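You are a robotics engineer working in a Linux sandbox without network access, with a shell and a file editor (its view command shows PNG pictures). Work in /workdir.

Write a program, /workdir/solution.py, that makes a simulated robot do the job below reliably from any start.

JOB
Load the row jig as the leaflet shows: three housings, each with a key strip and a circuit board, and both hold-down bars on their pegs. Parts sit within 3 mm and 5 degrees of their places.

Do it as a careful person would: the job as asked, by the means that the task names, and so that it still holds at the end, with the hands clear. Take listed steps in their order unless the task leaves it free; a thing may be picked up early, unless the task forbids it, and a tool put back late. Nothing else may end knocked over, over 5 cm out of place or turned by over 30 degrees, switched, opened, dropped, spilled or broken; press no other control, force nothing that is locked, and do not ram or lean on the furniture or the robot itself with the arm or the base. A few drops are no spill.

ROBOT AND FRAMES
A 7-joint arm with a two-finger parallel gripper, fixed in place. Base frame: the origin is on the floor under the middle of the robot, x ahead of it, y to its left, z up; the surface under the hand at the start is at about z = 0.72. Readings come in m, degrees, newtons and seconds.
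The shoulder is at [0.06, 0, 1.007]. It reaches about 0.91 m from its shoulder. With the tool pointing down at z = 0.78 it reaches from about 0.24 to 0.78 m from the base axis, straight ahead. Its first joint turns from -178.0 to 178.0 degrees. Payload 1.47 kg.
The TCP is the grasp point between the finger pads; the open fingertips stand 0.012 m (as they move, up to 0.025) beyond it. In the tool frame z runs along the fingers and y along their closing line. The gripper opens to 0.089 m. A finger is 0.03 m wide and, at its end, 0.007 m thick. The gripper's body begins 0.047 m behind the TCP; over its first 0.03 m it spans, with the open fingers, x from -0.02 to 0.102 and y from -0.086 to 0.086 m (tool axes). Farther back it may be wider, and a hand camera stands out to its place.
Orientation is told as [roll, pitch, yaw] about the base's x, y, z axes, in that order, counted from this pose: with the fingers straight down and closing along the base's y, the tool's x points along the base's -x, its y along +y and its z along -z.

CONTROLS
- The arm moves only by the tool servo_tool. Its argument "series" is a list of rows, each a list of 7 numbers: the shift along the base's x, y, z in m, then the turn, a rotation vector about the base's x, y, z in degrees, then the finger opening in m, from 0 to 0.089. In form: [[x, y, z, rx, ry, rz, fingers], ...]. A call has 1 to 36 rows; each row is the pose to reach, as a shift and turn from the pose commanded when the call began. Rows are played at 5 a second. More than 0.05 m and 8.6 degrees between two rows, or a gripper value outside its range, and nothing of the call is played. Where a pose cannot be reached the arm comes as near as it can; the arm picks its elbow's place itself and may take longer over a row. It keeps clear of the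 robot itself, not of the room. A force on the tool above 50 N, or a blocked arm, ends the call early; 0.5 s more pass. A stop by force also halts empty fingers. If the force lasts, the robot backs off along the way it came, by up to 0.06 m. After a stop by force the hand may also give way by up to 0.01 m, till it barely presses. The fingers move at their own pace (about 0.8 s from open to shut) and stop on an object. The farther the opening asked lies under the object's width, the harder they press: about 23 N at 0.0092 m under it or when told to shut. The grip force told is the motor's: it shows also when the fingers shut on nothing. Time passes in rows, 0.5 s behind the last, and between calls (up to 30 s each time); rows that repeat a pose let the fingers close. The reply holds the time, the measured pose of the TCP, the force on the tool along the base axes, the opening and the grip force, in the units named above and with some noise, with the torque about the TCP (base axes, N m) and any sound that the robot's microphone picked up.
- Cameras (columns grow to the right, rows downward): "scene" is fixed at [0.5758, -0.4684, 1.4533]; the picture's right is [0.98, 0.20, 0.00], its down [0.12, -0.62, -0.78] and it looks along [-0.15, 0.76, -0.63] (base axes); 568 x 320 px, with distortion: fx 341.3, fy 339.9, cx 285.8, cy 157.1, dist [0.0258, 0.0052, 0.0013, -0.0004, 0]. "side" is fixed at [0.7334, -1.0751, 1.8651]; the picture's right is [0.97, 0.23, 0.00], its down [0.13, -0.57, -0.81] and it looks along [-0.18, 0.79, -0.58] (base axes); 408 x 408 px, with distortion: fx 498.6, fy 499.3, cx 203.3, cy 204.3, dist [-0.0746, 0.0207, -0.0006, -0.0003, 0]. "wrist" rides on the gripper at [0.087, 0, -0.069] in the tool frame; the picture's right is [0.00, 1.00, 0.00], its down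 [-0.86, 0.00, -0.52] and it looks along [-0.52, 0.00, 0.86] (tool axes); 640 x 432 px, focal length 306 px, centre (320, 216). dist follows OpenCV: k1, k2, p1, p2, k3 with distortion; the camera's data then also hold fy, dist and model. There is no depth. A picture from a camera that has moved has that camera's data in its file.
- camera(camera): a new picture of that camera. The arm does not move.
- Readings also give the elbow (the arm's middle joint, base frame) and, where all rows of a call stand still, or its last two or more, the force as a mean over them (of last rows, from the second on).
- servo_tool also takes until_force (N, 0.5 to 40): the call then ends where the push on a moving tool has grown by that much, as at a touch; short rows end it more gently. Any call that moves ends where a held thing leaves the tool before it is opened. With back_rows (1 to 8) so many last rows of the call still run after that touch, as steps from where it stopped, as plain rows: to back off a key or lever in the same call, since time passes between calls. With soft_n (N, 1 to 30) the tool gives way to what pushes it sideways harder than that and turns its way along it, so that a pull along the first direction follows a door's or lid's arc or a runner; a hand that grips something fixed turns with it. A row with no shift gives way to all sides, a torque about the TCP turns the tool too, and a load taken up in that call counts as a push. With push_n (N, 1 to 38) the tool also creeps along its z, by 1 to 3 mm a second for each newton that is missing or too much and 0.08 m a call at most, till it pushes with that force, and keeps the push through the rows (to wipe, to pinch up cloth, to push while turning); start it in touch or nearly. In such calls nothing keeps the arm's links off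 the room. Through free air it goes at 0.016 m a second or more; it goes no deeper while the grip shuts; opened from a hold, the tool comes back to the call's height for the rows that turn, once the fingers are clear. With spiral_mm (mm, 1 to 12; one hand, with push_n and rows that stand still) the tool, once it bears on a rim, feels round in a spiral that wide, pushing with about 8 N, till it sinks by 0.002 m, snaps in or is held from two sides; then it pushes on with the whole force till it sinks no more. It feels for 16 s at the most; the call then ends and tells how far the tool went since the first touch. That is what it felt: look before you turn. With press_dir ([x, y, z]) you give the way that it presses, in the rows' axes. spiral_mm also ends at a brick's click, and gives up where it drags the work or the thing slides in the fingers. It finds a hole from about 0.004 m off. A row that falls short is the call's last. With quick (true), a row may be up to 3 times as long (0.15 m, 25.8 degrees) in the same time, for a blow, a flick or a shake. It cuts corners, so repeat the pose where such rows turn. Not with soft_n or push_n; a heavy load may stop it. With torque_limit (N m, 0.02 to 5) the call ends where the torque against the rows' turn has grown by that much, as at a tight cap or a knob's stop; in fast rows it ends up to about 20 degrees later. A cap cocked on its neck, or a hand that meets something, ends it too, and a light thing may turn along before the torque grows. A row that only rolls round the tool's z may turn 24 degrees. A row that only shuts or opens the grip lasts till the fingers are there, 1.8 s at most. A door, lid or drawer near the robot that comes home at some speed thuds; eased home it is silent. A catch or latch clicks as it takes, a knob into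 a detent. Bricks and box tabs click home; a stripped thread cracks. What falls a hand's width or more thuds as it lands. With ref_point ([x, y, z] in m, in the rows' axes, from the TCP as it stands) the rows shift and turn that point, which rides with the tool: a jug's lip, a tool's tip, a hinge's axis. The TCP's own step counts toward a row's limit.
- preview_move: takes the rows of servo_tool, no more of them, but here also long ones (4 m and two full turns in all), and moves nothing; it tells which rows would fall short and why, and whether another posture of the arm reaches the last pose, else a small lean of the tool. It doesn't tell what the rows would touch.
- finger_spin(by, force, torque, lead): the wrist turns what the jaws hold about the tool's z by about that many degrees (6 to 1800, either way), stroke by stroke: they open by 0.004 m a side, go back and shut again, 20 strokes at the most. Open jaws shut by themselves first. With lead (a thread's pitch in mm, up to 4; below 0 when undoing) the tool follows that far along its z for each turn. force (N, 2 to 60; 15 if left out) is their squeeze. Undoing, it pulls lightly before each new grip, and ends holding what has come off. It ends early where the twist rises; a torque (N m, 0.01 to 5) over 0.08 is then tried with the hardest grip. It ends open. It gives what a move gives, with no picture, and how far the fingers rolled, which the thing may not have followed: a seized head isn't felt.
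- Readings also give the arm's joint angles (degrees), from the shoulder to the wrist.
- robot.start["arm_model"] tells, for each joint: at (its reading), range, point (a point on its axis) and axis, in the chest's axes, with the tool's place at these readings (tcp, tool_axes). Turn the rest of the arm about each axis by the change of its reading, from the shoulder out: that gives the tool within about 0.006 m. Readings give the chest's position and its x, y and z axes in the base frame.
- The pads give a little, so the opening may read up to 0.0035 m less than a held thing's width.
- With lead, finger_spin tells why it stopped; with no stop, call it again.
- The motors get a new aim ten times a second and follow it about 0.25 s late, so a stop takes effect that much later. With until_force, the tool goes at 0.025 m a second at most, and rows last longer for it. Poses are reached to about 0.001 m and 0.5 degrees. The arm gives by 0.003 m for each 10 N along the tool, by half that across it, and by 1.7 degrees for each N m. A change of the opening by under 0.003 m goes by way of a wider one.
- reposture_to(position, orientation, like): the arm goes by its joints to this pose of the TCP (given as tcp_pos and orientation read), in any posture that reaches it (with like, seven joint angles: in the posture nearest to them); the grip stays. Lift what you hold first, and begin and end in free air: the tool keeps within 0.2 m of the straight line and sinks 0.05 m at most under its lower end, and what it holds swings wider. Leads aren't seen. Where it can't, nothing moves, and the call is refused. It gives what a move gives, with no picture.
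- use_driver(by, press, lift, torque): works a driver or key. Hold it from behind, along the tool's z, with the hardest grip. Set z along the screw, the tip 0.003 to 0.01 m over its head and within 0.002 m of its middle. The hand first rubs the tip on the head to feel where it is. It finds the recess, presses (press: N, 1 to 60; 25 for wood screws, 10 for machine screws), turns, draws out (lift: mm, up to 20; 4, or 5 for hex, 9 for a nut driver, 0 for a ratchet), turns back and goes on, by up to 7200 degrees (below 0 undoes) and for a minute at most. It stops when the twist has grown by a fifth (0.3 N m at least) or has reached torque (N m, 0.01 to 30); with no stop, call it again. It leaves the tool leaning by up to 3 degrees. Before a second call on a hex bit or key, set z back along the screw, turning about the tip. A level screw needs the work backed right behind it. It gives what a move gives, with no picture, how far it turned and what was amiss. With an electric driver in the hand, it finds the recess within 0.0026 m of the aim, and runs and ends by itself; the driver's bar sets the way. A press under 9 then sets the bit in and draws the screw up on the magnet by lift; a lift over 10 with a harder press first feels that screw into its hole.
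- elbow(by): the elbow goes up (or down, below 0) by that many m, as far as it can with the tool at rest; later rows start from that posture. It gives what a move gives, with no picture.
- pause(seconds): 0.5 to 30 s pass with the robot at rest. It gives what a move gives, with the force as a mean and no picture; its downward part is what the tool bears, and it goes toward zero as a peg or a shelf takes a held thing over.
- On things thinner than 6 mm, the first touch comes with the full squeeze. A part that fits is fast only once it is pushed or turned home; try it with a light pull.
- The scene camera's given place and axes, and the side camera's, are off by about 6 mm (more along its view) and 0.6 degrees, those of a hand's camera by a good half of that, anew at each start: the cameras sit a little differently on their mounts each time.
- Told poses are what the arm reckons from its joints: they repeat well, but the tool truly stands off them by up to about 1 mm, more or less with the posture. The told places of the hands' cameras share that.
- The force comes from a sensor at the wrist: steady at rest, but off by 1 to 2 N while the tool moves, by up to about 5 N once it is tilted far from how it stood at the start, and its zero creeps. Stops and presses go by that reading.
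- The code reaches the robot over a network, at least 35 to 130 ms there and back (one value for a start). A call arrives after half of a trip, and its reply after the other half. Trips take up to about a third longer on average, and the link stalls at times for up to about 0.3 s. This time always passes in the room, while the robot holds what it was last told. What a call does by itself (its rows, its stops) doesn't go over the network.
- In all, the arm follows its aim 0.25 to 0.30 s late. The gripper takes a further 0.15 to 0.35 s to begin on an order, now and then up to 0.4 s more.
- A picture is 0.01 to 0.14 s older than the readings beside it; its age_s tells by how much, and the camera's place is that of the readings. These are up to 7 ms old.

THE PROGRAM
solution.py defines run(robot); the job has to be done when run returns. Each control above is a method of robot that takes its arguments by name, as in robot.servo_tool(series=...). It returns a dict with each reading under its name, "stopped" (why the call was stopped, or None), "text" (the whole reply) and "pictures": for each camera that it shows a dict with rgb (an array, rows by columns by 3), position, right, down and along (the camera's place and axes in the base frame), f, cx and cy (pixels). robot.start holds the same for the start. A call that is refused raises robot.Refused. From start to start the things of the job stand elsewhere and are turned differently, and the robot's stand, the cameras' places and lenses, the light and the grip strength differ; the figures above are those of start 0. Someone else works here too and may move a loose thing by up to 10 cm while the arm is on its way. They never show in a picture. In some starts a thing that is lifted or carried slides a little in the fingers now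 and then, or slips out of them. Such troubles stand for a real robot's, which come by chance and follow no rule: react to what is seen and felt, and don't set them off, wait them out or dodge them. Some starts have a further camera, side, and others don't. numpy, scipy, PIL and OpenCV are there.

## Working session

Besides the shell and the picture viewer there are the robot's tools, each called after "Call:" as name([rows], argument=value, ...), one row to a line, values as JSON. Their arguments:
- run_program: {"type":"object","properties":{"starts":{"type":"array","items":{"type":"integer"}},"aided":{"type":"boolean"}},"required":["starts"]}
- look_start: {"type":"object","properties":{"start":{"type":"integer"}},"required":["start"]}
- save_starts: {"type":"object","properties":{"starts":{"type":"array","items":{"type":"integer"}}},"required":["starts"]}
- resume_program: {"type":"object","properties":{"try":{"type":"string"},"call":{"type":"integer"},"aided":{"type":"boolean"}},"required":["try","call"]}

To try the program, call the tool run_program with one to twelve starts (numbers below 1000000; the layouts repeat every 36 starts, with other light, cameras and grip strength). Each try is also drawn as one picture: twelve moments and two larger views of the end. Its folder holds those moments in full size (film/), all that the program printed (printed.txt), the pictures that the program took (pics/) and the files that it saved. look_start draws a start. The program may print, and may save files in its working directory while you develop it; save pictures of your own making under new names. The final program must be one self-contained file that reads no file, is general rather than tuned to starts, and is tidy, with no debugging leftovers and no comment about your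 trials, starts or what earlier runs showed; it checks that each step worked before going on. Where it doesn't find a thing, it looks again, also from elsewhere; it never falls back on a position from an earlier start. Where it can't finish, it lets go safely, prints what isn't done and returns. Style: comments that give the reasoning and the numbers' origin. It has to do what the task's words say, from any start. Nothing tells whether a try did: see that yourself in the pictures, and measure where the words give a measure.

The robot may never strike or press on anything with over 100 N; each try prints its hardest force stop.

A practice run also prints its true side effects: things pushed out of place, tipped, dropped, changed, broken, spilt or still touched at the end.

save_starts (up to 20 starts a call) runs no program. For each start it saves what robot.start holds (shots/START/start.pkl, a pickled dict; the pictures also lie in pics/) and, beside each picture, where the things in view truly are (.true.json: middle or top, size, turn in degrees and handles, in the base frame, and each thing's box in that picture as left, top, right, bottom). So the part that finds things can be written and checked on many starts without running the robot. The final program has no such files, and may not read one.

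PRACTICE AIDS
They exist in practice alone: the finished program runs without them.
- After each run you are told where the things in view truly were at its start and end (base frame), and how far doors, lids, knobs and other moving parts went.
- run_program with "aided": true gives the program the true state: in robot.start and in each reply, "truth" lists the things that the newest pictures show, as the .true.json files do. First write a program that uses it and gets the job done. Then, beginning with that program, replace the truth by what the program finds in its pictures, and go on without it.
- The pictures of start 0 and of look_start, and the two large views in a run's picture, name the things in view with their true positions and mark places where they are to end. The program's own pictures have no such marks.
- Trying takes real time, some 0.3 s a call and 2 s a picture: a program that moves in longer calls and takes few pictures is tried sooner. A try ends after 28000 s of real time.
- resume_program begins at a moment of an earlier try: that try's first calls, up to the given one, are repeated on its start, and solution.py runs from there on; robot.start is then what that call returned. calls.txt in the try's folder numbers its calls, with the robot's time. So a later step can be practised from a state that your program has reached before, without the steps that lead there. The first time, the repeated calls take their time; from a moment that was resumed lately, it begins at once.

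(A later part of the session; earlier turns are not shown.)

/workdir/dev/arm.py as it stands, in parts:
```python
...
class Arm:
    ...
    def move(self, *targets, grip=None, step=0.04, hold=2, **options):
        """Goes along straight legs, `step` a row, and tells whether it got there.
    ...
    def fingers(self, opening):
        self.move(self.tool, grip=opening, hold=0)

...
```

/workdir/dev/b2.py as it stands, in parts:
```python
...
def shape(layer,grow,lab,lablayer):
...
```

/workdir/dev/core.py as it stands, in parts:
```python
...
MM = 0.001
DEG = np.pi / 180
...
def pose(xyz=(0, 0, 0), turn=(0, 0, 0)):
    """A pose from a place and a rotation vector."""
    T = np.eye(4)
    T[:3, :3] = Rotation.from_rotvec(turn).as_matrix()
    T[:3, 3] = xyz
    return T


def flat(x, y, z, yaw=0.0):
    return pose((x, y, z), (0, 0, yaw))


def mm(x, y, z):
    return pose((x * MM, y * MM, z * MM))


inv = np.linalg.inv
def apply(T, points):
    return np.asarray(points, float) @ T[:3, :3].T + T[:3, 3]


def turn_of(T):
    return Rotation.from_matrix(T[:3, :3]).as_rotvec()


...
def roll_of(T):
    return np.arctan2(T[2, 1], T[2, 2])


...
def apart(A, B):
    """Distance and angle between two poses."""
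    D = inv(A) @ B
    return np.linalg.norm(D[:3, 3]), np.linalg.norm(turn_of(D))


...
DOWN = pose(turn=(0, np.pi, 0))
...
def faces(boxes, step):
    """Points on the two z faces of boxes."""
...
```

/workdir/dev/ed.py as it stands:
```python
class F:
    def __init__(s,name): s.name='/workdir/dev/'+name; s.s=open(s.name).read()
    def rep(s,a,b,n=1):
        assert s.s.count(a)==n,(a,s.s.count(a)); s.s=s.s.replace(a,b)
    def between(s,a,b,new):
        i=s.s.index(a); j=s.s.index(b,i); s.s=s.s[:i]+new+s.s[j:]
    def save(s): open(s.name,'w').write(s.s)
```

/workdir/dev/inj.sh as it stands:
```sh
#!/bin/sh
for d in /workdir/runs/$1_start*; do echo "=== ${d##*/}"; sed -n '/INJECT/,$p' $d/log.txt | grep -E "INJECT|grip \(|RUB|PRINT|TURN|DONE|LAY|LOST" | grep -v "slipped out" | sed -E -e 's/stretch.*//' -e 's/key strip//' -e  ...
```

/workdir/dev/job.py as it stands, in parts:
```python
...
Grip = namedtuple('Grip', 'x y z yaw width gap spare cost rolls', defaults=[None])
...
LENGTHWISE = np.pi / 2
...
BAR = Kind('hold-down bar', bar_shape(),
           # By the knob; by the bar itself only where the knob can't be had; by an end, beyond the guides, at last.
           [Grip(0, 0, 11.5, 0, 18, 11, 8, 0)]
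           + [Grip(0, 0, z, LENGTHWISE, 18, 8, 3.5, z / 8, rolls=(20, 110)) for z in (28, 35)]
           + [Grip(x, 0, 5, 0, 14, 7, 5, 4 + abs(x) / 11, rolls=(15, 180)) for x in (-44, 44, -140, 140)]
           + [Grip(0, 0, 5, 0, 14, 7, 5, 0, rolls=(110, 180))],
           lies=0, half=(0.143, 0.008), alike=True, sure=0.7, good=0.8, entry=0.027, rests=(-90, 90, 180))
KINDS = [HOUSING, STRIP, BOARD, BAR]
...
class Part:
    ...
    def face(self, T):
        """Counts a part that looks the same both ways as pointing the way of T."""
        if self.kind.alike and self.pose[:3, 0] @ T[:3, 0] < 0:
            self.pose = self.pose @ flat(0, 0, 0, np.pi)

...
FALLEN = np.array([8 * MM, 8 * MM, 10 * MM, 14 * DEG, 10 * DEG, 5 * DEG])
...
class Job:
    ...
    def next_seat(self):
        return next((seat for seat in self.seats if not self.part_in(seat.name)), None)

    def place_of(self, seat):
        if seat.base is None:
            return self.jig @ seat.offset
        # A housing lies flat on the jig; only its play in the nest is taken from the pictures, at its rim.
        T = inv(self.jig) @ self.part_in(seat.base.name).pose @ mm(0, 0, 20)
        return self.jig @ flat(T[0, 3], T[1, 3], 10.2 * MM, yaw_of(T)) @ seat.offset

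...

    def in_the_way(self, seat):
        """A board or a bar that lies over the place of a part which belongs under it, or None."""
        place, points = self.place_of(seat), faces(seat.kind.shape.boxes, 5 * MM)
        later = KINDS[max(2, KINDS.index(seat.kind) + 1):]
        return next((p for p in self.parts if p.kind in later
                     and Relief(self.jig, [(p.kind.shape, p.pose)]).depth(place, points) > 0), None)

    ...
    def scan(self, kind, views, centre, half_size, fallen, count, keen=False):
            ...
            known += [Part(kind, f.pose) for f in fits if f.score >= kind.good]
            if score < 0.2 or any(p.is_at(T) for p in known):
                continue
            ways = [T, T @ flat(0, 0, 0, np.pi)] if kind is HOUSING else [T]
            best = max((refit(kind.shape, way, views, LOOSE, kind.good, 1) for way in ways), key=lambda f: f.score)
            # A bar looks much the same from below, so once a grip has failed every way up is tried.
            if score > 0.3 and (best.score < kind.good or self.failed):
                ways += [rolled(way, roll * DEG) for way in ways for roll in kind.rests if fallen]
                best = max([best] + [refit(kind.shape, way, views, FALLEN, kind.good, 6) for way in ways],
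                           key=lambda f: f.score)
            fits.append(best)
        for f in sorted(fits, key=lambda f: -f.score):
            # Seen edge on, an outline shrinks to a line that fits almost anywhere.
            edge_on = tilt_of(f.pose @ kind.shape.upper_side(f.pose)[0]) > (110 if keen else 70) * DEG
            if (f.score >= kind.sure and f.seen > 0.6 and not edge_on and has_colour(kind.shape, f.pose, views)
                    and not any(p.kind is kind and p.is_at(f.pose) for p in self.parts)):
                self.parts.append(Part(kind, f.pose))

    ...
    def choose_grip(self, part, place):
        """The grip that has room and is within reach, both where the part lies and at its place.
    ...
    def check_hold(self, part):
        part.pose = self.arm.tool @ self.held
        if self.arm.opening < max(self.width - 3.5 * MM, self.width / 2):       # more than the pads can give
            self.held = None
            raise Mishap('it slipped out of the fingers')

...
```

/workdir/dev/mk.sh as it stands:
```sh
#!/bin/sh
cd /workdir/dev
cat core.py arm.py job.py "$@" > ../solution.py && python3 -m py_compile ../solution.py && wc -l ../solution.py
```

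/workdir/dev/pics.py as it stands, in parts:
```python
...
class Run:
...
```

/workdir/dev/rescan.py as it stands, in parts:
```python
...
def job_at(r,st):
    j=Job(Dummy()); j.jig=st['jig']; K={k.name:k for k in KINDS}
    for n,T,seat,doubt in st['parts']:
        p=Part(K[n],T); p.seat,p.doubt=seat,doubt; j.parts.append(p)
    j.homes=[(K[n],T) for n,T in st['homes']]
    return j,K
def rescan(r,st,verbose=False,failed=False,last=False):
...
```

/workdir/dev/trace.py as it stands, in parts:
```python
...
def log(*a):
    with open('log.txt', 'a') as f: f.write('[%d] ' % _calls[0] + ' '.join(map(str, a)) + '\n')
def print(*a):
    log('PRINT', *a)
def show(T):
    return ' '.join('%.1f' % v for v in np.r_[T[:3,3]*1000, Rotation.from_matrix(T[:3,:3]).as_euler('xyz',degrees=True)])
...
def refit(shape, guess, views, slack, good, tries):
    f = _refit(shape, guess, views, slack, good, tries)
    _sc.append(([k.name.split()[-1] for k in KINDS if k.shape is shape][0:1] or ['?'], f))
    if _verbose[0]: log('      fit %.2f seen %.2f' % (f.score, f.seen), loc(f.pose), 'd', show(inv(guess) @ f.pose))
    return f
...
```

View /workdir/view/a.png

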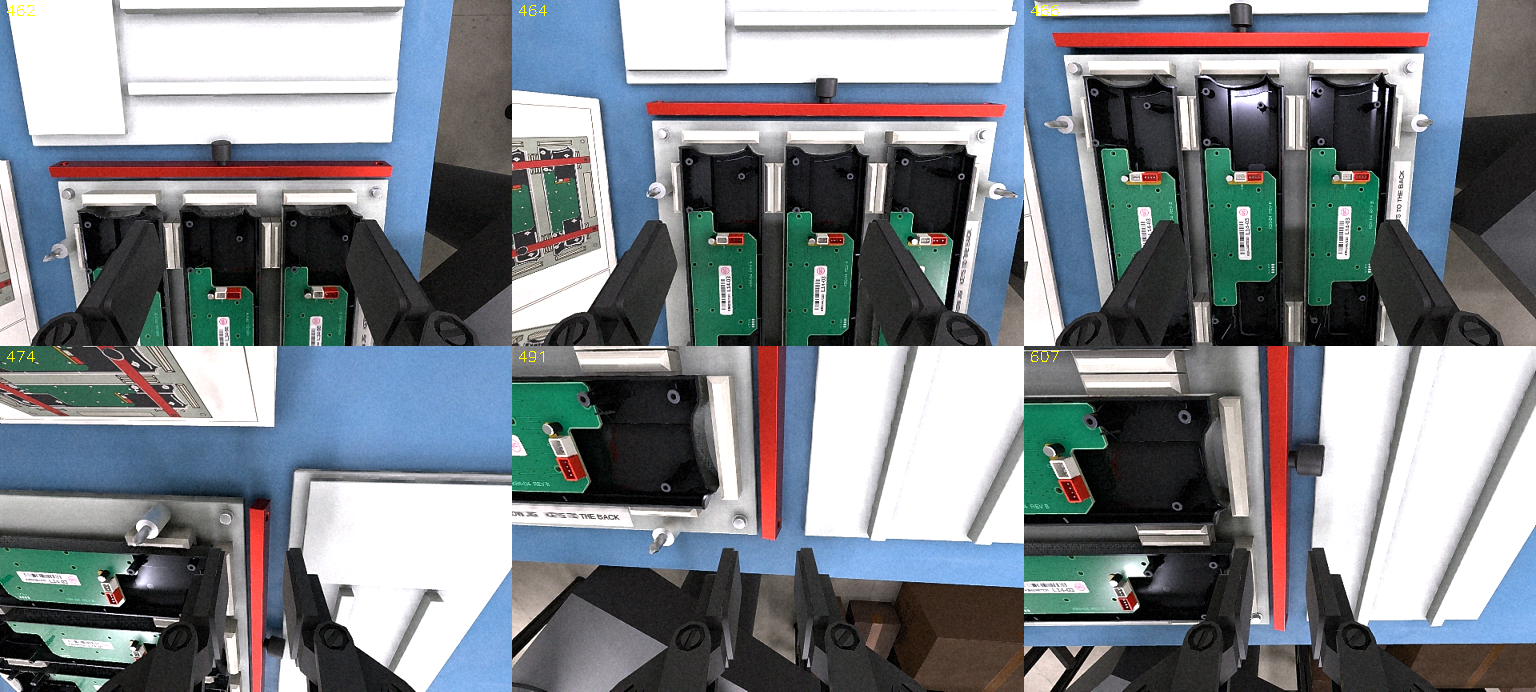

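```bash
cd /workdir/dev; python3 rescan.py 071_start16 466 483 | grep -v "0\.[0-5][0-9] [0-9.]* [16]$" | cut -c1-150; awk '/^\[723\]/{f=1} /^\[900\]/{f=0} f' ../runs/071_start35/log.txt | grep -E "grip|PRINT|watch|put" | head -30 | cut -c1-150
```

```text
466 hold-down bar [104.5  -0.1  62.9   0.2  -0.2  90. ] [([491.8, -26.4, 0.2], False), ([104.5, -0.1, 62.9], True)]
      [167.5  -0.1   7.1 -90.    0.1  90. ] -> [167.2  -0.1  10.  -99.8  -0.1  89.8] 0.98 1.96 6
      [157.5  -0.1   7.1  90.    0.1  90. ] -> [156.3   0.8   8.6  87.5   0.3  89.8] 0.87 3.00 6
      [162.5  -0.1  12.1 180.    0.1  90. ] -> [ 162.8    3.    11.6 -148.1   -0.    89.8] 0.70 3.00 6
      [ 144.5 -144.1   12.2  179.9   -0.     0. ] -> [ 136.5 -145.4   10.3  177.7   -0.6    0.6] 0.72 1.33 6
      [ 14.5 131.9  23.9 179.9  -0.    2. ] -> [  14.6  126.3   29.2 -159.4    3.8    3.1] 0.67 1.39 6
([[491.8, -26.4, 0.2, 0.3, 0.2, 117.2], [167.2, -0.1, 10.0, -99.8, -0.1, 89.8]], 9.396795317999999)
483 hold-down bar [167.3  -0.1  10.  -99.8  -0.1  89.9] [([491.8, -26.4, 0.2], False), ([167.3, -0.1, 10.0], True)]
      [168.3  -0.1   7.1 -90.    0.1  90. ] -> [ 167.5   -0.2   10.7 -101.8    0.    89.8] 1.00 1.75 6
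      [158.3  -0.1   7.1  90.    0.1  90. ] -> [157.5  -0.5   8.8  79.7  -0.2  89.8] 0.95 2.79 6
      [163.3  -0.1  12.1 180.    0.1  90. ] -> [ 161.4   -3.9   10.5 -133.7    0.1   89.9] 0.60 2.81 6
([[491.8, -26.4, 0.2, 0.3, 0.2, 117.2], [167.5, -0.2, 10.7, -101.8, 0.0, 89.8]], 9.181921833)
[723] PRINT back circuit board: it slipped out of the fingers
[737]   grip (260.5 78.4 17.3 -4.2 -1.8 0.2) (0, 0, -7)   0.0 0.0 14.0 0.0 -0.0 180.0 short 0.0 stretch 0.782
[744] PRINT back circuit board: the fingers did not close on it
[757]   grip (261.7 85.9 16.7 -6.8 0.1 0.1) (0, 0, -7)   0.0 0.0 14.0 0.0 -0.0 180.0 short 0.0 stretch 0.816
[762] PRINT back circuit board: the fingers meet something
[775]   grip (261.7 85.8 17.0 -6.8 -0.0 0.1) (49.5, -4, 1) L  49.5 -4.0 25.7 0.0 -0.0 -90.0 short 0.0 stretch 0.844
[782] PRINT back circuit board: it slipped out of the fingers
[798]   grip (262.3 86.0 16.8 -6.8 0.1 2.2) (0, 0, -7)   0.0 0.0 14.0 0.0 -0.0 180.0 short 0.0 stretch 0.816
[803] PRINT back circuit board: the fingers meet something
[816]   grip (262.4 85.8 17.0 -6.7 0.0 2.2) (49.5, -4, 1) L  49.5 -4.0 25.7 0.0 -0.0 -90.0 short 0.0 stretch 0.846
[823]     watch True (262.2 86.3 36.0 -7.1 0.0 1.9) slide -0.6 0.5 1.8 -0.7 -0.0 -0.1 g 0.0068 J3,7 [12.4, -21.9]
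[824] PRINT back circuit board: it slipped out of the fingers
[841]   grip (264.7 87.7 16.7 -7.3 -0.0 1.7) (0, 0, -7)   0.0 0.0 14.0 0.0 -0.0 180.0 short 0.0 stretch 0.822
[846] PRINT back circuit board: the fingers meet something
[859]   grip (264.9 87.6 16.6 -6.1 0.0 1.7) (0, 0, -7)   0.0 0.0 14.0 0.0 -0.0 180.0 short 0.0 stretch 0.815
[863] PRINT back circuit board: the fingers meet something
[876]   grip (264.9 87.6 16.8 -6.3 -0.0 1.6) (49.5, -4, 1) L  49.5 -4.0 25.7 0.0 -0.0 -90.0 short 0.0 stretch 0.847
[883]     watch True (265.2 87.6 36.5 -6.8 0.3 1.6) slide -0.6 0.6 1.8 -0.2 0.6 -0.2 g 0.0068 J3,7 [5.2, -24.9]
[885]     watch True (-0.4 89.6 46.4 0.2 -0.1 -0.4) slide 0.0 0.0 0.1 -0.0 -0.2 -0.1 g 0.0068 J3,7 [11.8, 3.1]
[887]     watch True (0.2 89.5 32.9 -0.0 -0.2 0.1) slide -0.0 0.0 0.0 -0.1 -0.0 -0.0 g 0.0068 J3,7 [11.5, 3.0]
[889]     watch True (0.3 89.5 32.8 -0.1 -0.2 0.1) slide -0.0 0.1 0.0 -0.1 -0.0 0.1 g 0.0068 J3,7 [11.5, 3.0]
[891]     watch True (0.2 90.2 26.5 0.3 0.1 -0.3) slide 0.1 -0.0 0.2 -0.0 0.1 0.1 g 0.0068 J3,7 [11.4, 3.3]
[891]   put True 0.1 -0.3 0.0 0.3 0.1 -0.2
[907]   grip (418.2 15.2 -0.3 -0.0 -0.0 91.0) (0, 0, 11.5)   0.0 0.0 36.5 0.0 -0.0 180.0 short 0.0 stretch 0.810
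[915]     watch True (418.8 12.1 17.9 0.2 0.5 90.9) slide -0.1 -0.3 0.3 0.0 0.3 0.0 g 0.0179 J3,7 [-13.7, -49.5]
[916] PRINT left hold-down bar: it slipped out of the fingers
[928]   grip (487.9 -14.0 0.2 0.3 0.1 100.3) (0, 0, 11.5)   0.0 0.0 36.5 0.0 -0.0 180.0 short 0.0 stretch 0.856
[935]     watch True (488.6 -16.0 18.0 0.3 0.1 100.3) slide -0.1 -0.2 0.2 0.0 -0.0 0.0 g 0.0179 J3,7 [-23.4, -70.1]
[936] PRINT right hold-down bar: it slipped out of the fingers
[950]   grip (414.5 -10.6 8.0 -83.6 -0.0 96.4) (0, 0, 28) L (20, 110) 0.0 -19.9 30.2 -0.0 83.6 -90.0 short 0.0 stretch 0.746
```

```bash
cd /workdir/dev; python3 - <<'E'
from ed import F
f=F('job.py')
f.rep('''           + [Grip(0, 0, 5, 0, 14, 7, 5, 0, rolls=(110, 180))],
''','''           + [Grip(x, 0, 5, 0, 10, 4, 8, 10, rolls=(70, 110)) for x in (-44, 44)]       # on its side, beside the jig
           + [Grip(0, 0, 5, 0, 14, 7, 5, 0, rolls=(110, 180))],
''')
f.rep('''                best = max([best] + [refit(kind.shape, way, views, FALLEN, kind.good, 6) for way in ways],
                           key=lambda f: f.score)
''','''                best = max([best] + [refit(kind.shape, way, views, FALLEN, kind.good, 6) for way in ways],
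                           key=lambda f: f.score - 0.3 * self.buried(kind.shape, f.pose))
''')
f.rep('''    def in_the_way(self, seat):
''','''    def buried(self, shape, T):
        """Whether a thing at T would reach halfway into the jig's plate, where its edges can't tell against it."""
        points = apply(inv(self.jig) @ T, faces(shape.boxes, 5 * MM))
        return ((np.abs(points[:, :2]).max(1) < 0.15) & (points[:, 2] < 5 * MM)).any()

    def in_the_way(self, seat):
''')
f.save()
E
python3 rescan.py 071_start16 466 483 501 599| grep "^(" | cut -c1-150
cat > g2.py <<'E'
from rescan import *
r=Run('071_start16')
st=[s for s in r.t['states'] if s['what']=='scan' and s['call']==483][0]
res,t,j,vs=rescan(r,st)
p=j.parts[-1]; place=j.place_of(j.seats[-2]); p.face(place); print(show(inv(j.jig)@p.pose))
for k in range(8):
    g,G,short=j.choose_grip(p,place); print(g,show(inv(j.jig)@p.pose@G@DOWN),round(short*1000,1)); j.failed.append((g,p.pose@G))
E
python3 g2.py
cat > inject3.py <<'E'

# ======== dev fault injection: bars fall over the gap between the jig and the rest ========
_rng = np.random.default_rng(); _drops = {}
_carry = Job.carry
def _carry2(self, part, goal):
    name = self.next_seat().name
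    if part.kind is BAR and _drops.get(name, 0) < 3 and abs(roll_of(part.pose)) < 0.3 and apart(goal, self.place_of(self.next_seat()))[0] < 0.02:
        _drops[name] = _drops.get(name, 0) + 1
        u = _rng.uniform(136, 165) if _rng.random() < 0.65 else _rng.uniform(178, 200)
        _carry(self, part, self.jig @ mm(u, _rng.normal() * 4, 31) @ inv(self.jig) @ pose(self.jig[:3, 3], turn_of(goal)) @ flat(0, 0, 0, _rng.normal() * 0.5 * DEG))
        self.arm.move(self.arm.tool, grip=self.width + 0.005); self.arm.fingers(self.width - 0.012)
        log('    STOP INJECTED at', round(u)); self.check_hold(part)
    _carry(self, part, goal)
Job.carry = _carry2
E
./mk.sh trace.py inject3.py
```

```text
([[491.8, -26.4, 0.2, 0.3, 0.2, 117.2], [156.3, 0.8, 8.6, 87.5, 0.3, 89.8]], 9.357500804)
([[491.8, -26.4, 0.2, 0.3, 0.2, 117.2], [157.5, -0.5, 8.8, 79.7, -0.2, 89.8]], 9.029152877)
([[491.8, -26.4, 0.2, 0.3, 0.2, 117.2], [158.2, 0.1, 8.4, 74.1, 0.0, 89.8]], 7.58592041)
([[491.8, -26.4, 0.2, 0.3, 0.2, 117.2], [158.5, 0.2, 7.5, 69.7, 0.1, 89.8]], 9.031838995000001)
[157.5  -0.5   8.8  79.7  -0.2  89.8]
Grip(x=0, y=0, z=28, yaw=1.5707963267948966, width=18, gap=8, spare=3.5, cost=3.5, rolls=(20, 110)) [185.   -0.7  33.8  -0.2   0.  179.8] 0
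Grip(x=0, y=0, z=28, yaw=1.5707963267948966, width=18, gap=8, spare=3.5, cost=3.5, rolls=(20, 110)) [188.5  -0.7  33.5  -0.2 -10.  179.8] 0
Grip(x=0, y=0, z=28, yaw=1.5707963267948966, width=18, gap=8, spare=3.5, cost=3.5, rolls=(20, 110)) [181.6  -0.6  33.5  -0.2  10.  179.8] 0
Grip(x=44, y=0, z=5, yaw=0, width=10, gap=4, spare=8, cost=10, rolls=(70, 110)) [164.3  43.4  29.6  -5.    0.2 -90.2] 4.5
Grip(x=0, y=0, z=28, yaw=1.5707963267948966, width=18, gap=8, spare=3.5, cost=3.5, rolls=(20, 110)) [191.9  -0.7  32.6   0.2  20.   -0.2] 0
Grip(x=0, y=0, z=28, yaw=1.5707963267948966, width=18, gap=8, spare=3.5, cost=3.5, rolls=(20, 110)) [185.1   1.1  33.7   4.8   0.  179.8] 0
Grip(x=-44, y=0, z=5, yaw=0, width=10, gap=4, spare=8, cost=10, rolls=(70, 110)) [164.  -44.6  29.3  -5.    0.2 -90.2] 7.3
Grip(x=0, y=0, z=28, yaw=1.5707963267948966, width=18, gap=8, spare=3.5, cost=3.5, rolls=(20, 110)) [185.   -2.4  33.7  -5.2   0.  179.8] 0
1560 ../solution.py
```

Call:
run_program(starts=[16,2,13,30])

```text
start 16: the program ran to its end; ended at 1142 s after 632 calls; force stops 0; side effects: none; picture: runs/072_start16/film.png
truly, at the start (base frame, m): control panel housing middle [0.01, 0.509, 0.735], turned -35.0 degrees; rubber key strip middle [0.569, 0.244, 0.735], turned -44.0 degrees; display circuit board middle [0.42, 0.093, 0.738], turned -46.0 degrees; control panel housing middle [0.115, 0.585, 0.735], turned -46.0 degrees; rubber key strip middle [0.594, 0.266, 0.735], turned -46.0 degrees; display circuit board middle [0.475, 0.148, 0.738], turned -44.0 degrees; control panel housing middle [0.168, 0.682, 0.735], turned -42.0 degrees; rubber key strip middle [0.619, 0.288, 0.735], turned -45.0 degrees; display circuit board middle [0.53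, 0.203, 0.738], turned -46.0 degrees; hold-down bar middle [0.58, 0.095, 0.735], turned -46.0 degrees; hold-down bar middle [0.648, -0.006, 0.735], turned 162.0 degrees; foam parts rest middle [0.511, 0.182, 0.727], turned -45.0 degrees
truly, at the end (base frame, m): control panel housing middle [0.32, 0.361, 0.745], turned -45.0 degrees; rubber key strip middle [0.272, 0.314, 0.737], turned -46.0 degrees; display circuit board middle [0.258, 0.3, 0.747], turned -44.0 degrees; control panel housing middle [0.256, 0.299, 0.745], turned -45.0 degrees; rubber key strip middle [0.335, 0.376, 0.737], turned -45.0 degrees; display circuit board middle [0.382, 0.424, 0.747], turned -45.0 degrees; control panel housing middle [0.382, 0.423, 0.745], turned -45.0 degrees; rubber key strip middle [0.397, 0.438, 0.737], turned -45.0 degrees; display circuit board middle [0.32, 0.364, 0.747], turned -45.0 degrees; hold-down bar middle [0.432, 0.245, 0.735], turned 135.0 degrees; hold-down bar middle [0.648, -0.006, 0.735], turned 162.0 degrees; foam parts rest middle [0.511, 0.182, 0.727], turned -45.0 degrees; leaflet middle [0.501, 0.598, 0.853], turned -45.0 degrees
truly, parts that move: mailer left inner wall turns from 90 (shut) to 0 (open) degrees: 0 at the start, 0 to 0 on the way, 0 at the end
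['[632] PRINT Not in place: left hold-down bar, right hold-down bar.\n']

start 2: the program ran to its end; ended at 1091 s after 652 calls; force stops 0; side effects: none; picture: runs/072_start2/film.png
truly, at the start (base frame, m): control panel housing middle [0.124, 0.524, 0.735], turned -41.0 degrees; rubber key strip middle [0.66, 0.277, 0.735], turned -42.0 degrees; display circuit board middle [0.516, 0.121, 0.738], turned -44.0 degrees; control panel housing middle [0.191, 0.621, 0.735], turned -36.0 degrees; rubber key strip middle [0.685, 0.3, 0.735], turned -43.0 degrees; display circuit board middle [0.57, 0.178, 0.738], turned -42.0 degrees; control panel housing middle [0.287, 0.737, 0.735], turned -45.0 degrees; rubber key strip middle [0.709, 0.324, 0.735], turned -43.0 degrees; display circuit board middle [0.623, 0.235, 0.738], turned -44.0 degrees; hold-down bar middle [0.698, 0.138, 0.735], turned -44.0 degrees; hold-down bar middle [0.712, 0.069, 0.735], turned -51.0 degrees
truly, at the end (base frame, m): control panel housing middle [0.363, 0.334, 0.745], turned -45.0 degrees; rubber key strip middle [0.379, 0.349, 0.737], turned -45.0 degrees; display circuit board middle [0.489, 0.46, 0.747], turned -45.0 degrees; control panel housing middle [0.425, 0.396, 0.745], turned -45.0 degrees; rubber key strip middle [0.44, 0.411, 0.737], turned -46.0 degrees; display circuit board middle [0.365, 0.336, 0.747], turned -44.0 degrees; control panel housing middle [0.487, 0.458, 0.745], turned -45.0 degrees; rubber key strip middle [0.502, 0.473, 0.737], turned -45.0 degrees; display circuit board middle [0.426, 0.397, 0.747], turned -45.0 degrees; hold-down bar middle [0.538, 0.28, 0.735], turned -45.0 degrees; hold-down bar middle [0.712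, 0.069, 0.735], turned -51.0 degrees; foam parts rest middle [0.604, 0.214, 0.727], turned -43.0 degrees
truly, parts that move: mailer left inner wall turns from 90 (shut) to 0 (open) degrees: 0 at the start, 0 to 0 on the way, 0 at the end
['[652] PRINT Not in place: left hold-down bar, right hold-down bar.\n']

start 13: the program ran to its end; ended at 1142 s after 605 calls; force stops 0; side effects: none; picture: runs/072_start13/film.png
truly, at the start (base frame, m): control panel housing middle [0.048, 0.445, 0.735], turned -41.0 degrees; rubber key strip middle [0.596, 0.203, 0.735], turned -47.0 degrees; display circuit board middle [0.439, 0.059, 0.738], turned -49.0 degrees; control panel housing middle [0.12, 0.553, 0.735], turned -43.0 degrees; rubber key strip middle [0.622, 0.224, 0.735], turned -48.0 degrees; display circuit board middle [0.497, 0.112, 0.738], turned -46.0 degrees; control panel housing middle [0.221, 0.641, 0.735], turned -47.0 degrees; rubber key strip middle [0.648, 0.246, 0.735], turned -47.0 degrees; display circuit board middle [0.555, 0.165, 0.738], turned -48.0 degrees; hold-down bar middle [0.683, -0.047, 0.735], turned -30.0 degrees; hold-down bar middle [0.641, 0.058, 0.735], turned -54.0 degrees; foam parts rest middle [0.534, 0.145, 0.727], turned -48.0 degrees; leaflet middle [0.585, 0.515, 0.853], turned -45.0 degrees
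truly, at the end (base frame, m): control panel housing middle [0.292, 0.264, 0.745], turned -45.0 degrees; rubber key strip middle [0.307, 0.28, 0.737], turned -45.0 degrees; display circuit board middle [0.293, 0.266, 0.747], turned -45.0 degrees; control panel housing middle [0.353, 0.325, 0.745], turned -45.0 degrees; rubber key strip middle [0.368, 0.341, 0.737], turned -45.0 degrees; display circuit board middle [0.418, 0.391, 0.747], turned -45.0 degrees; control panel housing middle [0.416, 0.388, 0.745], turned -45.0 degrees; rubber key strip middle [0.431, 0.404, 0.737], turned -45.0 degrees; display circuit board middle [0.354, 0.327, 0.747], turned -45.0 degrees; hold-down bar middle [0.42, 0.26, 0.765], turned -45.0 degrees; hold-down bar middle [0.288, 0.392, 0.765], turned -45.0 degrees; leaflet middle [0.585, 0.515, 0.853], turned -45.0 degrees; foam parts rest middle [0.534, 0.144, 0.727], turned -48.0 degrees
truly, parts that move: mailer left inner wall turns from 90 (shut) to 0 (open) degrees: 0 at the start, 0 to 0 on the way, 0 at the end; mailer left wall top turns from 90 (shut) to 0 (open) degrees: 0 at the start, 0 to 0 on the way, 0 at the end
['[605] PRINT The jig is loaded.\n']

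start 30: the program ran to its end; ended at 1092 s after 699 calls; force stops 0; side effects: none; picture: runs/072_start30/film.png
truly, at the start (base frame, m): control panel housing middle [0.155, 0.429, 0.735], turned -47.0 degrees; rubber key strip middle [0.707, 0.167, 0.735], turned -45.0 degrees; display circuit board middle [0.556, 0.018, 0.738], turned -47.0 degrees; control panel housing middle [0.234, 0.527, 0.735], turned -45.0 degrees; rubber key strip middle [0.733, 0.189, 0.735], turned -46.0 degrees; display circuit board middle [0.612, 0.072, 0.738], turned -45.0 degrees; control panel housing middle [0.331, 0.603, 0.735], turned -42.0 degrees; rubber key strip middle [0.758, 0.211, 0.735], turned -45.0 degrees; display circuit board middle [0.668, 0.127, 0.738], turned -46.0 degrees; hold-down bar middle [0.723, 0.027, 0.735], turned -45.0 degrees; hold-down bar middle [0.773, 0.007, 0.735], turned -50.0 degrees; leaflet middle [0.66, 0.502, 0.853], turned -46.0 degrees
truly, at the end (base frame, m): control panel housing middle [0.399, 0.228, 0.745], turned -45.0 degrees; rubber key strip middle [0.414, 0.243, 0.737], turned -45.0 degrees; display circuit board middle [0.4, 0.23, 0.747], turned -45.0 degrees; control panel housing middle [0.46, 0.291, 0.745], turned -45.0 degrees; rubber key strip middle [0.475, 0.306, 0.737], turned -45.0 degrees; display circuit board middle [0.524, 0.354, 0.747], turned -45.0 degrees; control panel housing middle [0.523, 0.353, 0.745], turned -45.0 degrees; rubber key strip middle [0.538, 0.368, 0.737], turned -45.0 degrees; display circuit board middle [0.462, 0.293, 0.747], turned -45.0 degrees; hold-down bar middle [0.583, 0.182, 0.735], turned -45.0 degrees; hold-down bar middle [0.773, 0.007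, 0.735], turned -50.0 degrees; foam parts rest middle [0.648, 0.106, 0.727], turned -46.0 degrees; leaflet middle [0.66, 0.503, 0.853], turned -46.0 degrees
truly, parts that move: mailer left inner wall turns from 90 (shut) to 0 (open) degrees: 0 at the start, 0 to 0 on the way, 0 at the end
['[699] PRINT Not in place: left hold-down bar, right hold-down bar.\n']
```

```bash
cd /workdir/dev; for s in 16 2 30 13; do echo == $s; awk '/FILL left hold/{f=1} f' ../runs/072_start$s/log.txt | grep -E "INJ|grip|PRINT|TURN|turned|LOST" | sed 's/left hold-down bar: //; s/right hold-down bar: //; s/stretch.*//' | cut -c1-130 | head -36; done
```

```text
== 16
[331]   grip (372.7 -3.7 0.2 -0.4 0.0 89.4) (0, 0, 11.5)   0.0 0.0 36.5 0.0 -0.0 180.0 short 0.0 
[341]     STOP INJECTED at 146
[341] PRINT it slipped out of the fingers
[354]   grip (160.7 1.2 15.9 -68.4 -1.0 91.8) (-140, 0, 5)  (15, 180) -140.0 -18.6 12.4 -68.4 0.0 -180.0 short 0.1 
[360]   TURN from -68 to -63 g 0.0099
[369]     turned (-303.1 14.0 0.5 0.4 -0.2 119.3) [50.9, 40.1, 34.6, 99.2, -28.3, 49.8, 23.8]
[377]   grip (-290.8 22.2 9.1 88.7 -0.2 119.5) (0, 0, 28) L (20, 110) 0.0 20.0 28.4 -0.0 88.7 90.0 short 0.0 
[383]   TURN from 89 to 39 g 0.0179
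[389]     turned (-303.1 14.0 0.5 -0.3 -0.3 -135.7) [62.5, 36.9, 22.3, 134.8, 2.5, -38.8, -17.2]
[398]   grip (-299.3 10.1 -0.0 0.5 -0.0 44.4) (0, 0, 11.5)   0.0 0.0 36.5 0.0 -0.0 180.0 short 0.0 
[409]     STOP INJECTED at 162
[409] PRINT it slipped out of the fingers
[427]   grip (162.3 -2.1 0.1 0.9 0.0 89.6) (0, 0, 11.5)   0.0 0.0 36.5 0.0 -0.0 180.0 short 8.0 
[431] PRINT the fingers meet something
[449]   grip (162.5 -2.1 0.4 0.7 -0.0 89.6) (0, 0, 11.5)   4.3 0.0 38.7 0.0 -10.0 180.0 short 8.0 
[453] PRINT the fingers meet something
[466]   grip (162.4 -2.1 0.5 0.5 -0.0 89.6) (0, 0, 11.5)   -4.3 0.0 38.7 0.0 10.0 180.0 short 8.0 
[470] PRINT the fingers meet something
[486]   grip (162.4 -2.0 0.1 0.7 -0.0 89.5) (0, 0, 11.5)   0.0 -2.2 37.2 -5.0 -0.0 180.0 short 8.0 
[490] PRINT the fingers meet something
[506]   grip (162.4 -1.9 0.3 0.8 0.0 89.6) (0, 0, 11.5)   8.6 0.0 40.1 0.0 -20.0 180.0 short 8.0 
[510] PRINT the fingers meet something
[523]   grip (162.6 -1.9 0.4 0.0 0.0 89.6) (0, 0, 11.5)   0.0 0.0 36.5 0.0 -0.0 180.0 short 8.0 
[527] PRINT the fingers meet something
[540]   grip (162.5 -2.2 0.5 0.7 -0.0 89.6) (44, 0, 5)  (15, 180) 44.0 0.3 25.0 0.7 -0.0 180.0 short 5.0 
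[543] PRINT the hand does not get to it
[556]   grip (162.5 -2.1 0.5 0.5 -0.0 89.6) (-140, 0, 5)  (15, 180) -140.0 0.2 25.0 0.5 0.0 180.0 short 5.0 
[559] PRINT the hand does not get to it
[573]   grip (162.4 -2.2 0.5 1.0 -0.0 89.6) (44, 0, 5)  (15, 180) 47.5 0.4 24.7 1.1 -10.0 179.8 short 5.0 
[577] PRINT the fingers meet something
[590]   grip (162.4 -2.1 0.5 0.9 0.0 89.6) (0, 0, 11.5)   4.3 -2.1 39.4 -5.1 -10.0 -179.1 short 8.0 
[594] PRINT the fingers meet something
[607]   grip (162.5 -2.0 0.3 0.0 -0.0 89.6) (-140, 0, 5)  (15, 180) -140.0 -1.7 24.9 -4.9 -0.0 180.0 short 5.0 
[610] PRINT the hand does not get to it
[626]   grip (162.7 -2.1 0.4 0.9 0.0 89.6) (0, 0, 11.5)   -8.6 0.0 40.1 0.0 20.0 180.0 short 8.0 
[631] PRINT the fingers meet something
== 2
[379]   grip (375.7 10.7 0.3 1.5 0.0 91.4) (0, 0, 11.5)   0.0 0.0 36.5 0.0 -0.0 180.0 short 0.0 
[389]     STOP INJECTED at 162
[389] PRINT it slipped out of the fingers
[402]   grip (162.2 -2.1 0.4 -0.9 0.1 90.5) (0, 0, 11.5)   0.0 0.0 36.5 0.0 -0.0 180.0 short 8.0 
[406] PRINT the fingers meet something
[419]   grip (162.0 -2.2 0.5 -0.6 0.1 90.5) (0, 0, 11.5)   4.3 0.0 38.7 0.0 -10.0 180.0 short 8.0 
[423] PRINT the fingers meet something
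[438]   grip (162.1 -2.1 0.5 -0.6 0.1 90.5) (0, 0, 11.5)   -4.3 0.0 38.7 0.0 10.0 180.0 short 8.0 
[442] PRINT the fingers meet something
[455]   grip (162.0 -2.0 0.5 -0.7 0.1 90.5) (0, 0, 11.5)   0.0 -2.2 37.2 -5.0 -0.0 180.0 short 8.0 
[459] PRINT the fingers meet something
[472]   grip (162.0 -2.3 0.5 -0.2 0.0 90.5) (0, 0, 11.5)   0.0 0.0 36.5 0.0 -0.0 180.0 short 8.0 
[476] PRINT the fingers meet something
[491]   grip (162.0 -2.0 0.5 -0.4 0.2 90.5) (-140, 0, 5)  (15, 180) -140.0 -0.1 25.0 -0.4 -0.0 180.0 short 5.0 
[494] PRINT the hand does not get to it
[507]   grip (162.0 -2.3 0.5 -0.6 0.0 90.5) (0, 0, 11.5)   8.6 0.0 40.1 0.0 -20.0 180.0 short 8.0 
[511] PRINT the fingers meet something
[526]   grip (162.0 -2.0 0.5 -0.4 0.1 90.5) (140, 0, 5)  (15, 180) 140.0 -0.1 25.0 -0.4 0.0 180.0 short 5.0 
[529] PRINT the hand does not get to it
[542]   grip (161.9 -2.1 0.6 -0.3 0.1 90.5) (-44, 0, 5)  (15, 180) -40.5 -0.1 24.7 -0.3 -10.0 -180.0 short 5.0 
[545] PRINT the hand does not get to it
[558]   grip (162.0 -2.1 0.6 -0.4 0.0 90.5) (0, 0, 11.5)   4.3 -2.1 39.4 -5.1 -10.0 -179.1 short 8.0 
[562] PRINT the fingers meet something
[575]   grip (161.9 -2.2 0.5 -0.2 0.1 90.5) (-140, 0, 5)  (15, 180) -140.0 -1.8 24.9 -5.2 -0.0 180.0 short 5.0 
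[580] PRINT the fingers meet something
[594]   grip (162.0 -2.2 0.5 -0.6 0.1 90.5) (-44, 0, 5)  (15, 180) -40.5 -1.9 24.6 -5.6 -10.0 -179.0 short 5.0 
[598] PRINT the fingers meet something
[611]   grip (162.0 -2.3 0.5 -0.5 0.0 90.5) (0, 0, 11.5)   -8.6 0.0 40.1 0.0 20.0 180.0 short 8.0 
[616] PRINT the fingers meet something
[632]   grip (162.1 -2.0 0.4 0.0 0.1 90.5) (140, 0, 5)  (15, 180) 140.0 0.0 25.0 0.0 -0.0 180.0 short 5.0 
[635] PRINT the hand does not get to it
[648]   grip (162.0 -2.1 0.5 -0.3 0.1 90.5) (-140, 0, 5)  (15, 180) -143.5 -0.1 24.7 -0.3 10.0 180.0 short 5.0 
[651] PRINT the hand does not get to it
[652] PRINT Not in place: left hold-down bar, right hold-down bar.
== 30
[419]   grip (372.0 -0.8 -0.3 1.0 0.1 90.0) (0, 0, 11.5)   0.0 0.0 36.5 0.0 -0.0 180.0 short 0.0 
[430]     STOP INJECTED at 164
[430] PRINT it slipped out of the fingers
[443]   grip (163.1 10.2 0.4 0.0 0.1 89.8) (0, 0, 11.5)   0.0 0.0 36.5 0.0 -0.0 180.0 short 8.0 
[447] PRINT the fingers meet something
[461]   grip (163.1 10.2 0.1 0.3 -0.0 89.8) (0, 0, 11.5)   4.3 0.0 38.7 0.0 -10.0 180.0 short 8.0 
[465] PRINT the fingers meet something
[478]   grip (163.2 10.0 0.4 0.0 0.0 89.7) (0, 0, 11.5)   -4.3 0.0 38.7 0.0 10.0 180.0 short 8.0 
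[482] PRINT the fingers meet something
[495]   grip (163.2 10.0 0.3 0.4 -0.0 89.8) (0, 0, 11.5)   0.0 -2.2 37.2 -5.0 -0.0 180.0 short 8.0 
[499] PRINT the fingers meet something
[513]   grip (163.1 10.1 0.2 0.5 -0.0 89.8) (0, 0, 11.5)   8.6 0.0 40.1 0.0 -20.0 180.0 short 8.0 
[517] PRINT the fingers meet something
[532]   grip (163.2 10.1 0.3 -0.2 0.0 89.8) (-44, 0, 5)  (15, 180) -44.0 -0.1 25.0 -0.2 -0.0 180.0 short 5.0 
[535] PRINT the hand does not get to it
[548]   grip (163.1 10.2 0.2 0.7 0.1 89.8) (0, 0, 11.5)   0.0 0.0 36.5 0.0 -0.0 180.0 short 8.0 
[552] PRINT the fingers meet something
[566]   grip (163.1 10.2 0.4 0.5 -0.0 89.7) (140, 0, 5)  (15, 180) 140.0 0.2 25.0 0.5 -0.0 180.0 short 5.0 
[569] PRINT the hand does not get to it
[582]   grip (163.0 10.2 0.2 0.5 0.0 89.7) (-44, 0, 5)  (15, 180) -47.5 0.2 24.7 0.5 10.0 -179.9 short 5.0 
[585] PRINT the hand does not get to it
[600]   grip (163.1 10.1 0.2 0.6 -0.0 89.7) (0, 0, 11.5)   4.3 -2.1 39.4 -5.1 -10.0 -179.1 short 8.0 
[604] PRINT the fingers meet something
[617]   grip (163.1 10.0 0.4 0.2 0.0 89.8) (44, 0, 5)  (15, 180) 40.5 0.1 24.7 0.2 10.0 -180.0 short 5.0 
[620] PRINT the hand does not get to it
[635]   grip (163.0 10.0 0.2 0.5 0.0 89.8) (140, 0, 5)  (15, 180) 140.0 -1.6 24.9 -4.5 0.0 180.0 short 5.0 
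[639] PRINT the fingers meet something
[655]   grip (163.2 10.0 0.2 0.1 0.0 89.8) (0, 0, 11.5)   -8.6 0.0 40.1 0.0 20.0 180.0 short 8.0 
[659] PRINT the fingers meet something
[674]   grip (163.0 10.3 0.3 0.7 0.1 89.8) (-140, 0, 5)  (15, 180) -146.8 0.2 23.8 0.8 20.0 -179.7 short 5.0 
[677] PRINT the hand does not get to it
[694]   grip (163.1 10.0 0.3 0.6 -0.1 89.7) (0, 0, 11.5)   -4.3 0.0 38.7 0.0 10.0 180.0 short 8.0 
[698] PRINT the fingers meet something
[699] PRINT Not in place: left hold-down bar, right hold-down bar.
== 13
[348]   grip (392.5 12.7 -0.3 0.6 -0.0 80.9) (0, 0, 11.5)   0.0 0.0 36.5 0.0 -0.0 180.0 short 0.0 
[358]     STOP INJECTED at 158
[358] PRINT it slipped out of the fingers
[371]   grip (158.9 2.3 4.8 32.8 0.0 89.9) (0, 0, 11.5)   0.0 2.2 37.2 5.0 -0.0 180.0 short 0.0 
[396]   grip (496.6 -31.8 0.5 -0.0 0.1 105.2) (0, 0, 11.5)   0.0 0.0 36.5 0.0 -0.0 180.0 short 0.0 
[406]     STOP INJECTED at 154
[406] PRINT it slipped out of the fingers
[424]   grip (155.0 -7.9 7.9 70.4 -0.0 89.6) (0, 0, 28) L (20, 110) 0.0 18.8 34.7 -0.0 70.4 90.0 short 0.0 
[430]   TURN from 70 to 21 g 0.0179
[436]     turned (-326.4 -5.2 -0.4 0.0 -0.0 -147.9) [122.2, 38.2, -39.5, 142.1, -9.4, -42.2, 32.1]
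[448]   grip (-325.4 -6.8 -0.7 0.5 0.1 32.1) (0, 0, 11.5)   0.0 0.0 36.5 0.0 -0.0 180.0 short 0.0 
[458]     STOP INJECTED at 184
[458] PRINT it slipped out of the fingers
[475]   grip (186.8 0.3 13.4 -92.6 -0.2 98.1) (-44, 0, 5)  (15, 180) -44.0 -19.9 4.1 -92.6 -0.0 -180.0 short 0.0 
[481]   TURN from -92 to -87 g 0.0099
[490]     turned (-326.4 -5.2 -0.4 0.0 0.0 122.1) [93.7, 30.5, -15.9, 108.5, 12.5, 42.4, -6.5]
[497]   grip (-288.9 18.1 8.2 -81.4 0.0 120.9) (0, 0, 28) L (20, 110) 0.0 -19.8 31.0 -0.0 81.5 -90.0 short 0.0 
[503]   TURN from -81 to -32 g 0.0179
[509]     turned (-326.4 -5.2 -0.4 -0.0 0.0 47.1) [34.3, 46.4, 53.7, 140.2, 19.0, -42.7, -50.6]
[521]   grip (-323.2 -8.9 0.5 0.4 -0.1 47.2) (0, 0, 11.5)   0.0 0.0 36.5 0.0 -0.0 180.0 short 0.0 
[531]     STOP INJECTED at 155
[531] PRINT it slipped out of the fingers
[545]   grip (161.0 -4.2 10.8 76.6 1.0 92.6) (0, 0, 28) L (20, 110) 0.0 19.5 32.6 -0.0 76.6 90.0 short 0.0 
[551]   TURN from 77 to 27 g 0.0179
[558]     turned (-326.4 -5.2 -0.4 0.0 -0.0 -147.9) [133.4, 47.2, -54.8, 140.2, -21.7, -44.5, 51.5]
[570]   grip (-324.9 -7.2 -0.8 0.4 0.2 32.1) (0, 0, 11.5)   0.0 0.0 36.5 0.0 -0.0 180.0 short 0.0 
[605] PRINT The jig is loaded.
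```

```bash
cd /workdir/dev; python3 - <<'E'
from ed import F
f=F('job.py')
f.between('''           # By the knob; by the bar itself''','''           lies=0, half=(0.143''','''           # By the knob: across, so that the camera sees an end, or lengthwise where it stands beside the jig.
           [Grip(0, 0, 11.5, 0, 18, 11, 8, 0), Grip(0, 0, 11.5, LENGTHWISE, 18, 11, 8, 10)]
           + [Grip(0, 0, z, LENGTHWISE, 18, 8, 3.5, z / 8, rolls=(20, 110)) for z in (28, 35)]
           # By the bar itself only where the knob can't be had: between or beyond the guides, if it lies along them.
           + [Grip(x, 0, 5, 0, 14, 7, 5, 4 + abs(x) / 11, rolls=(15, 180)) for x in (-44, 44, -140, 140)]
           + [Grip(x, 0, 5, 0, 10, 4, 8, 10, rolls=(70, 110)) for x in (-44, 44)]
           + [Grip(0, 0, 5, 0, 14, 7, 5, 0, rolls=(110, 180))],
''')
f.save()
E
cat > g3.py <<'E'
from rescan import *
r=Run('072_start2')
st=[s for s in r.t['states'] if s['what']=='pick' and s['call']==402][0]
j,K=job_at(r,st); p=[p for p in j.parts if p.kind is BAR and abs((inv(j.jig)@p.pose)[0,3]-0.162)<0.01][0]
place=j.place_of(j.seats[-2])
for u,z,roll in ((162,0,0),(160,0,0),(158,3,20),(165,0,0),(170,0,0),(176,3,-20),(158.9,4.8,33),(160,5,45),(155,8,70),(161,16,-68),(165,12,-45),(157,14,-20),(152.6,25.6,177),(151,28,160),(165,30,180),(160,22,135),(170,22,-135)):
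    p.pose=j.jig@mm(u,0,z)@flat(0,0,0,np.pi/2)@pose(turn=(roll*DEG,0,0)); j.failed=[]; out=[]
    for k in range(3):
        g,G,short=j.choose_grip(p,place); out.append((g.x,g.z,'L'*(g.yaw>0),g.rolls,round(float(short)*1000,1))); j.failed.append((g,p.pose@G))
    print(u,z,roll,out)
E
python3 g3.py; ./mk.sh trace.py inject3.py
```

```text
162 0 0 [(0, 11.5, 'L', None, 0.0), (0, 11.5, 'L', None, 0.0), (0, 11.5, 'L', None, 0.0)]
160 0 0 [(0, 11.5, 'L', None, 0.0), (0, 11.5, 'L', None, 0.0), (0, 11.5, 'L', None, 0.0)]
158 3 20 [(0, 11.5, '', None, 6.6), (0, 28, 'L', (20, 110), 0.0), (0, 28, 'L', (20, 110), 0.0)]
165 0 0 [(0, 11.5, 'L', None, 0.0), (0, 11.5, 'L', None, 0.0), (0, 11.5, 'L', None, 0.0)]
170 0 0 [(0, 11.5, 'L', None, 0.0), (0, 11.5, 'L', None, 0.0), (0, 11.5, 'L', None, 0.0)]
176 3 -20 [(-44, 5, '', (15, 180), 2.3), (0, 11.5, 'L', None, 0.0), (44, 5, '', (15, 180), 2.3)]
158.9 4.8 33 [(0, 11.5, '', None, 0.0), (0, 28, 'L', (20, 110), 0.0), (0, 28, 'L', (20, 110), 0.0)]
160 5 45 [(0, 28, 'L', (20, 110), 0.0), (0, 28, 'L', (20, 110), 0.0), (0, 28, 'L', (20, 110), 0.0)]
155 8 70 [(0, 28, 'L', (20, 110), 0.0), (0, 28, 'L', (20, 110), 0.0), (0, 28, 'L', (20, 110), 0.0)]
161 16 -68 [(-140, 5, '', (15, 180), 0.0), (140, 5, '', (15, 180), 0.0), (-140, 5, '', (15, 180), 0.0)]
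165 12 -45 [(0, 35, 'L', (20, 110), 0.0), (0, 35, 'L', (20, 110), 0.0), (0, 35, 'L', (20, 110), 0.0)]
157 14 -20 [(0, 11.5, 'L', None, 0.0), (0, 11.5, 'L', None, 0.0), (-140, 5, '', (15, 180), 0.0)]
152.6 25.6 177 [(-140, 5, '', (15, 180), 0.0), (140, 5, '', (15, 180), 0.0), (-140, 5, '', (15, 180), 0.0)]
151 28 160 [(-140, 5, '', (15, 180), 0.0), (140, 5, '', (15, 180), 0.0), (-140, 5, '', (15, 180), 0.0)]
165 30 180 [(0, 5, '', (110, 180), 4.6), (0, 5, '', (110, 180), 2.8), (-44, 5, '', (15, 180), 4.6)]
160 22 135 [(-140, 5, '', (15, 180), 0.0), (140, 5, '', (15, 180), 0.0), (-140, 5, '', (15, 180), 0.0)]
170 22 -135 [(0, 5, '', (110, 180), 0.2), (0, 5, '', (110, 180), 0.2), (-44, 5, '', (15, 180), 0.2)]
1561 ../solution.py
```

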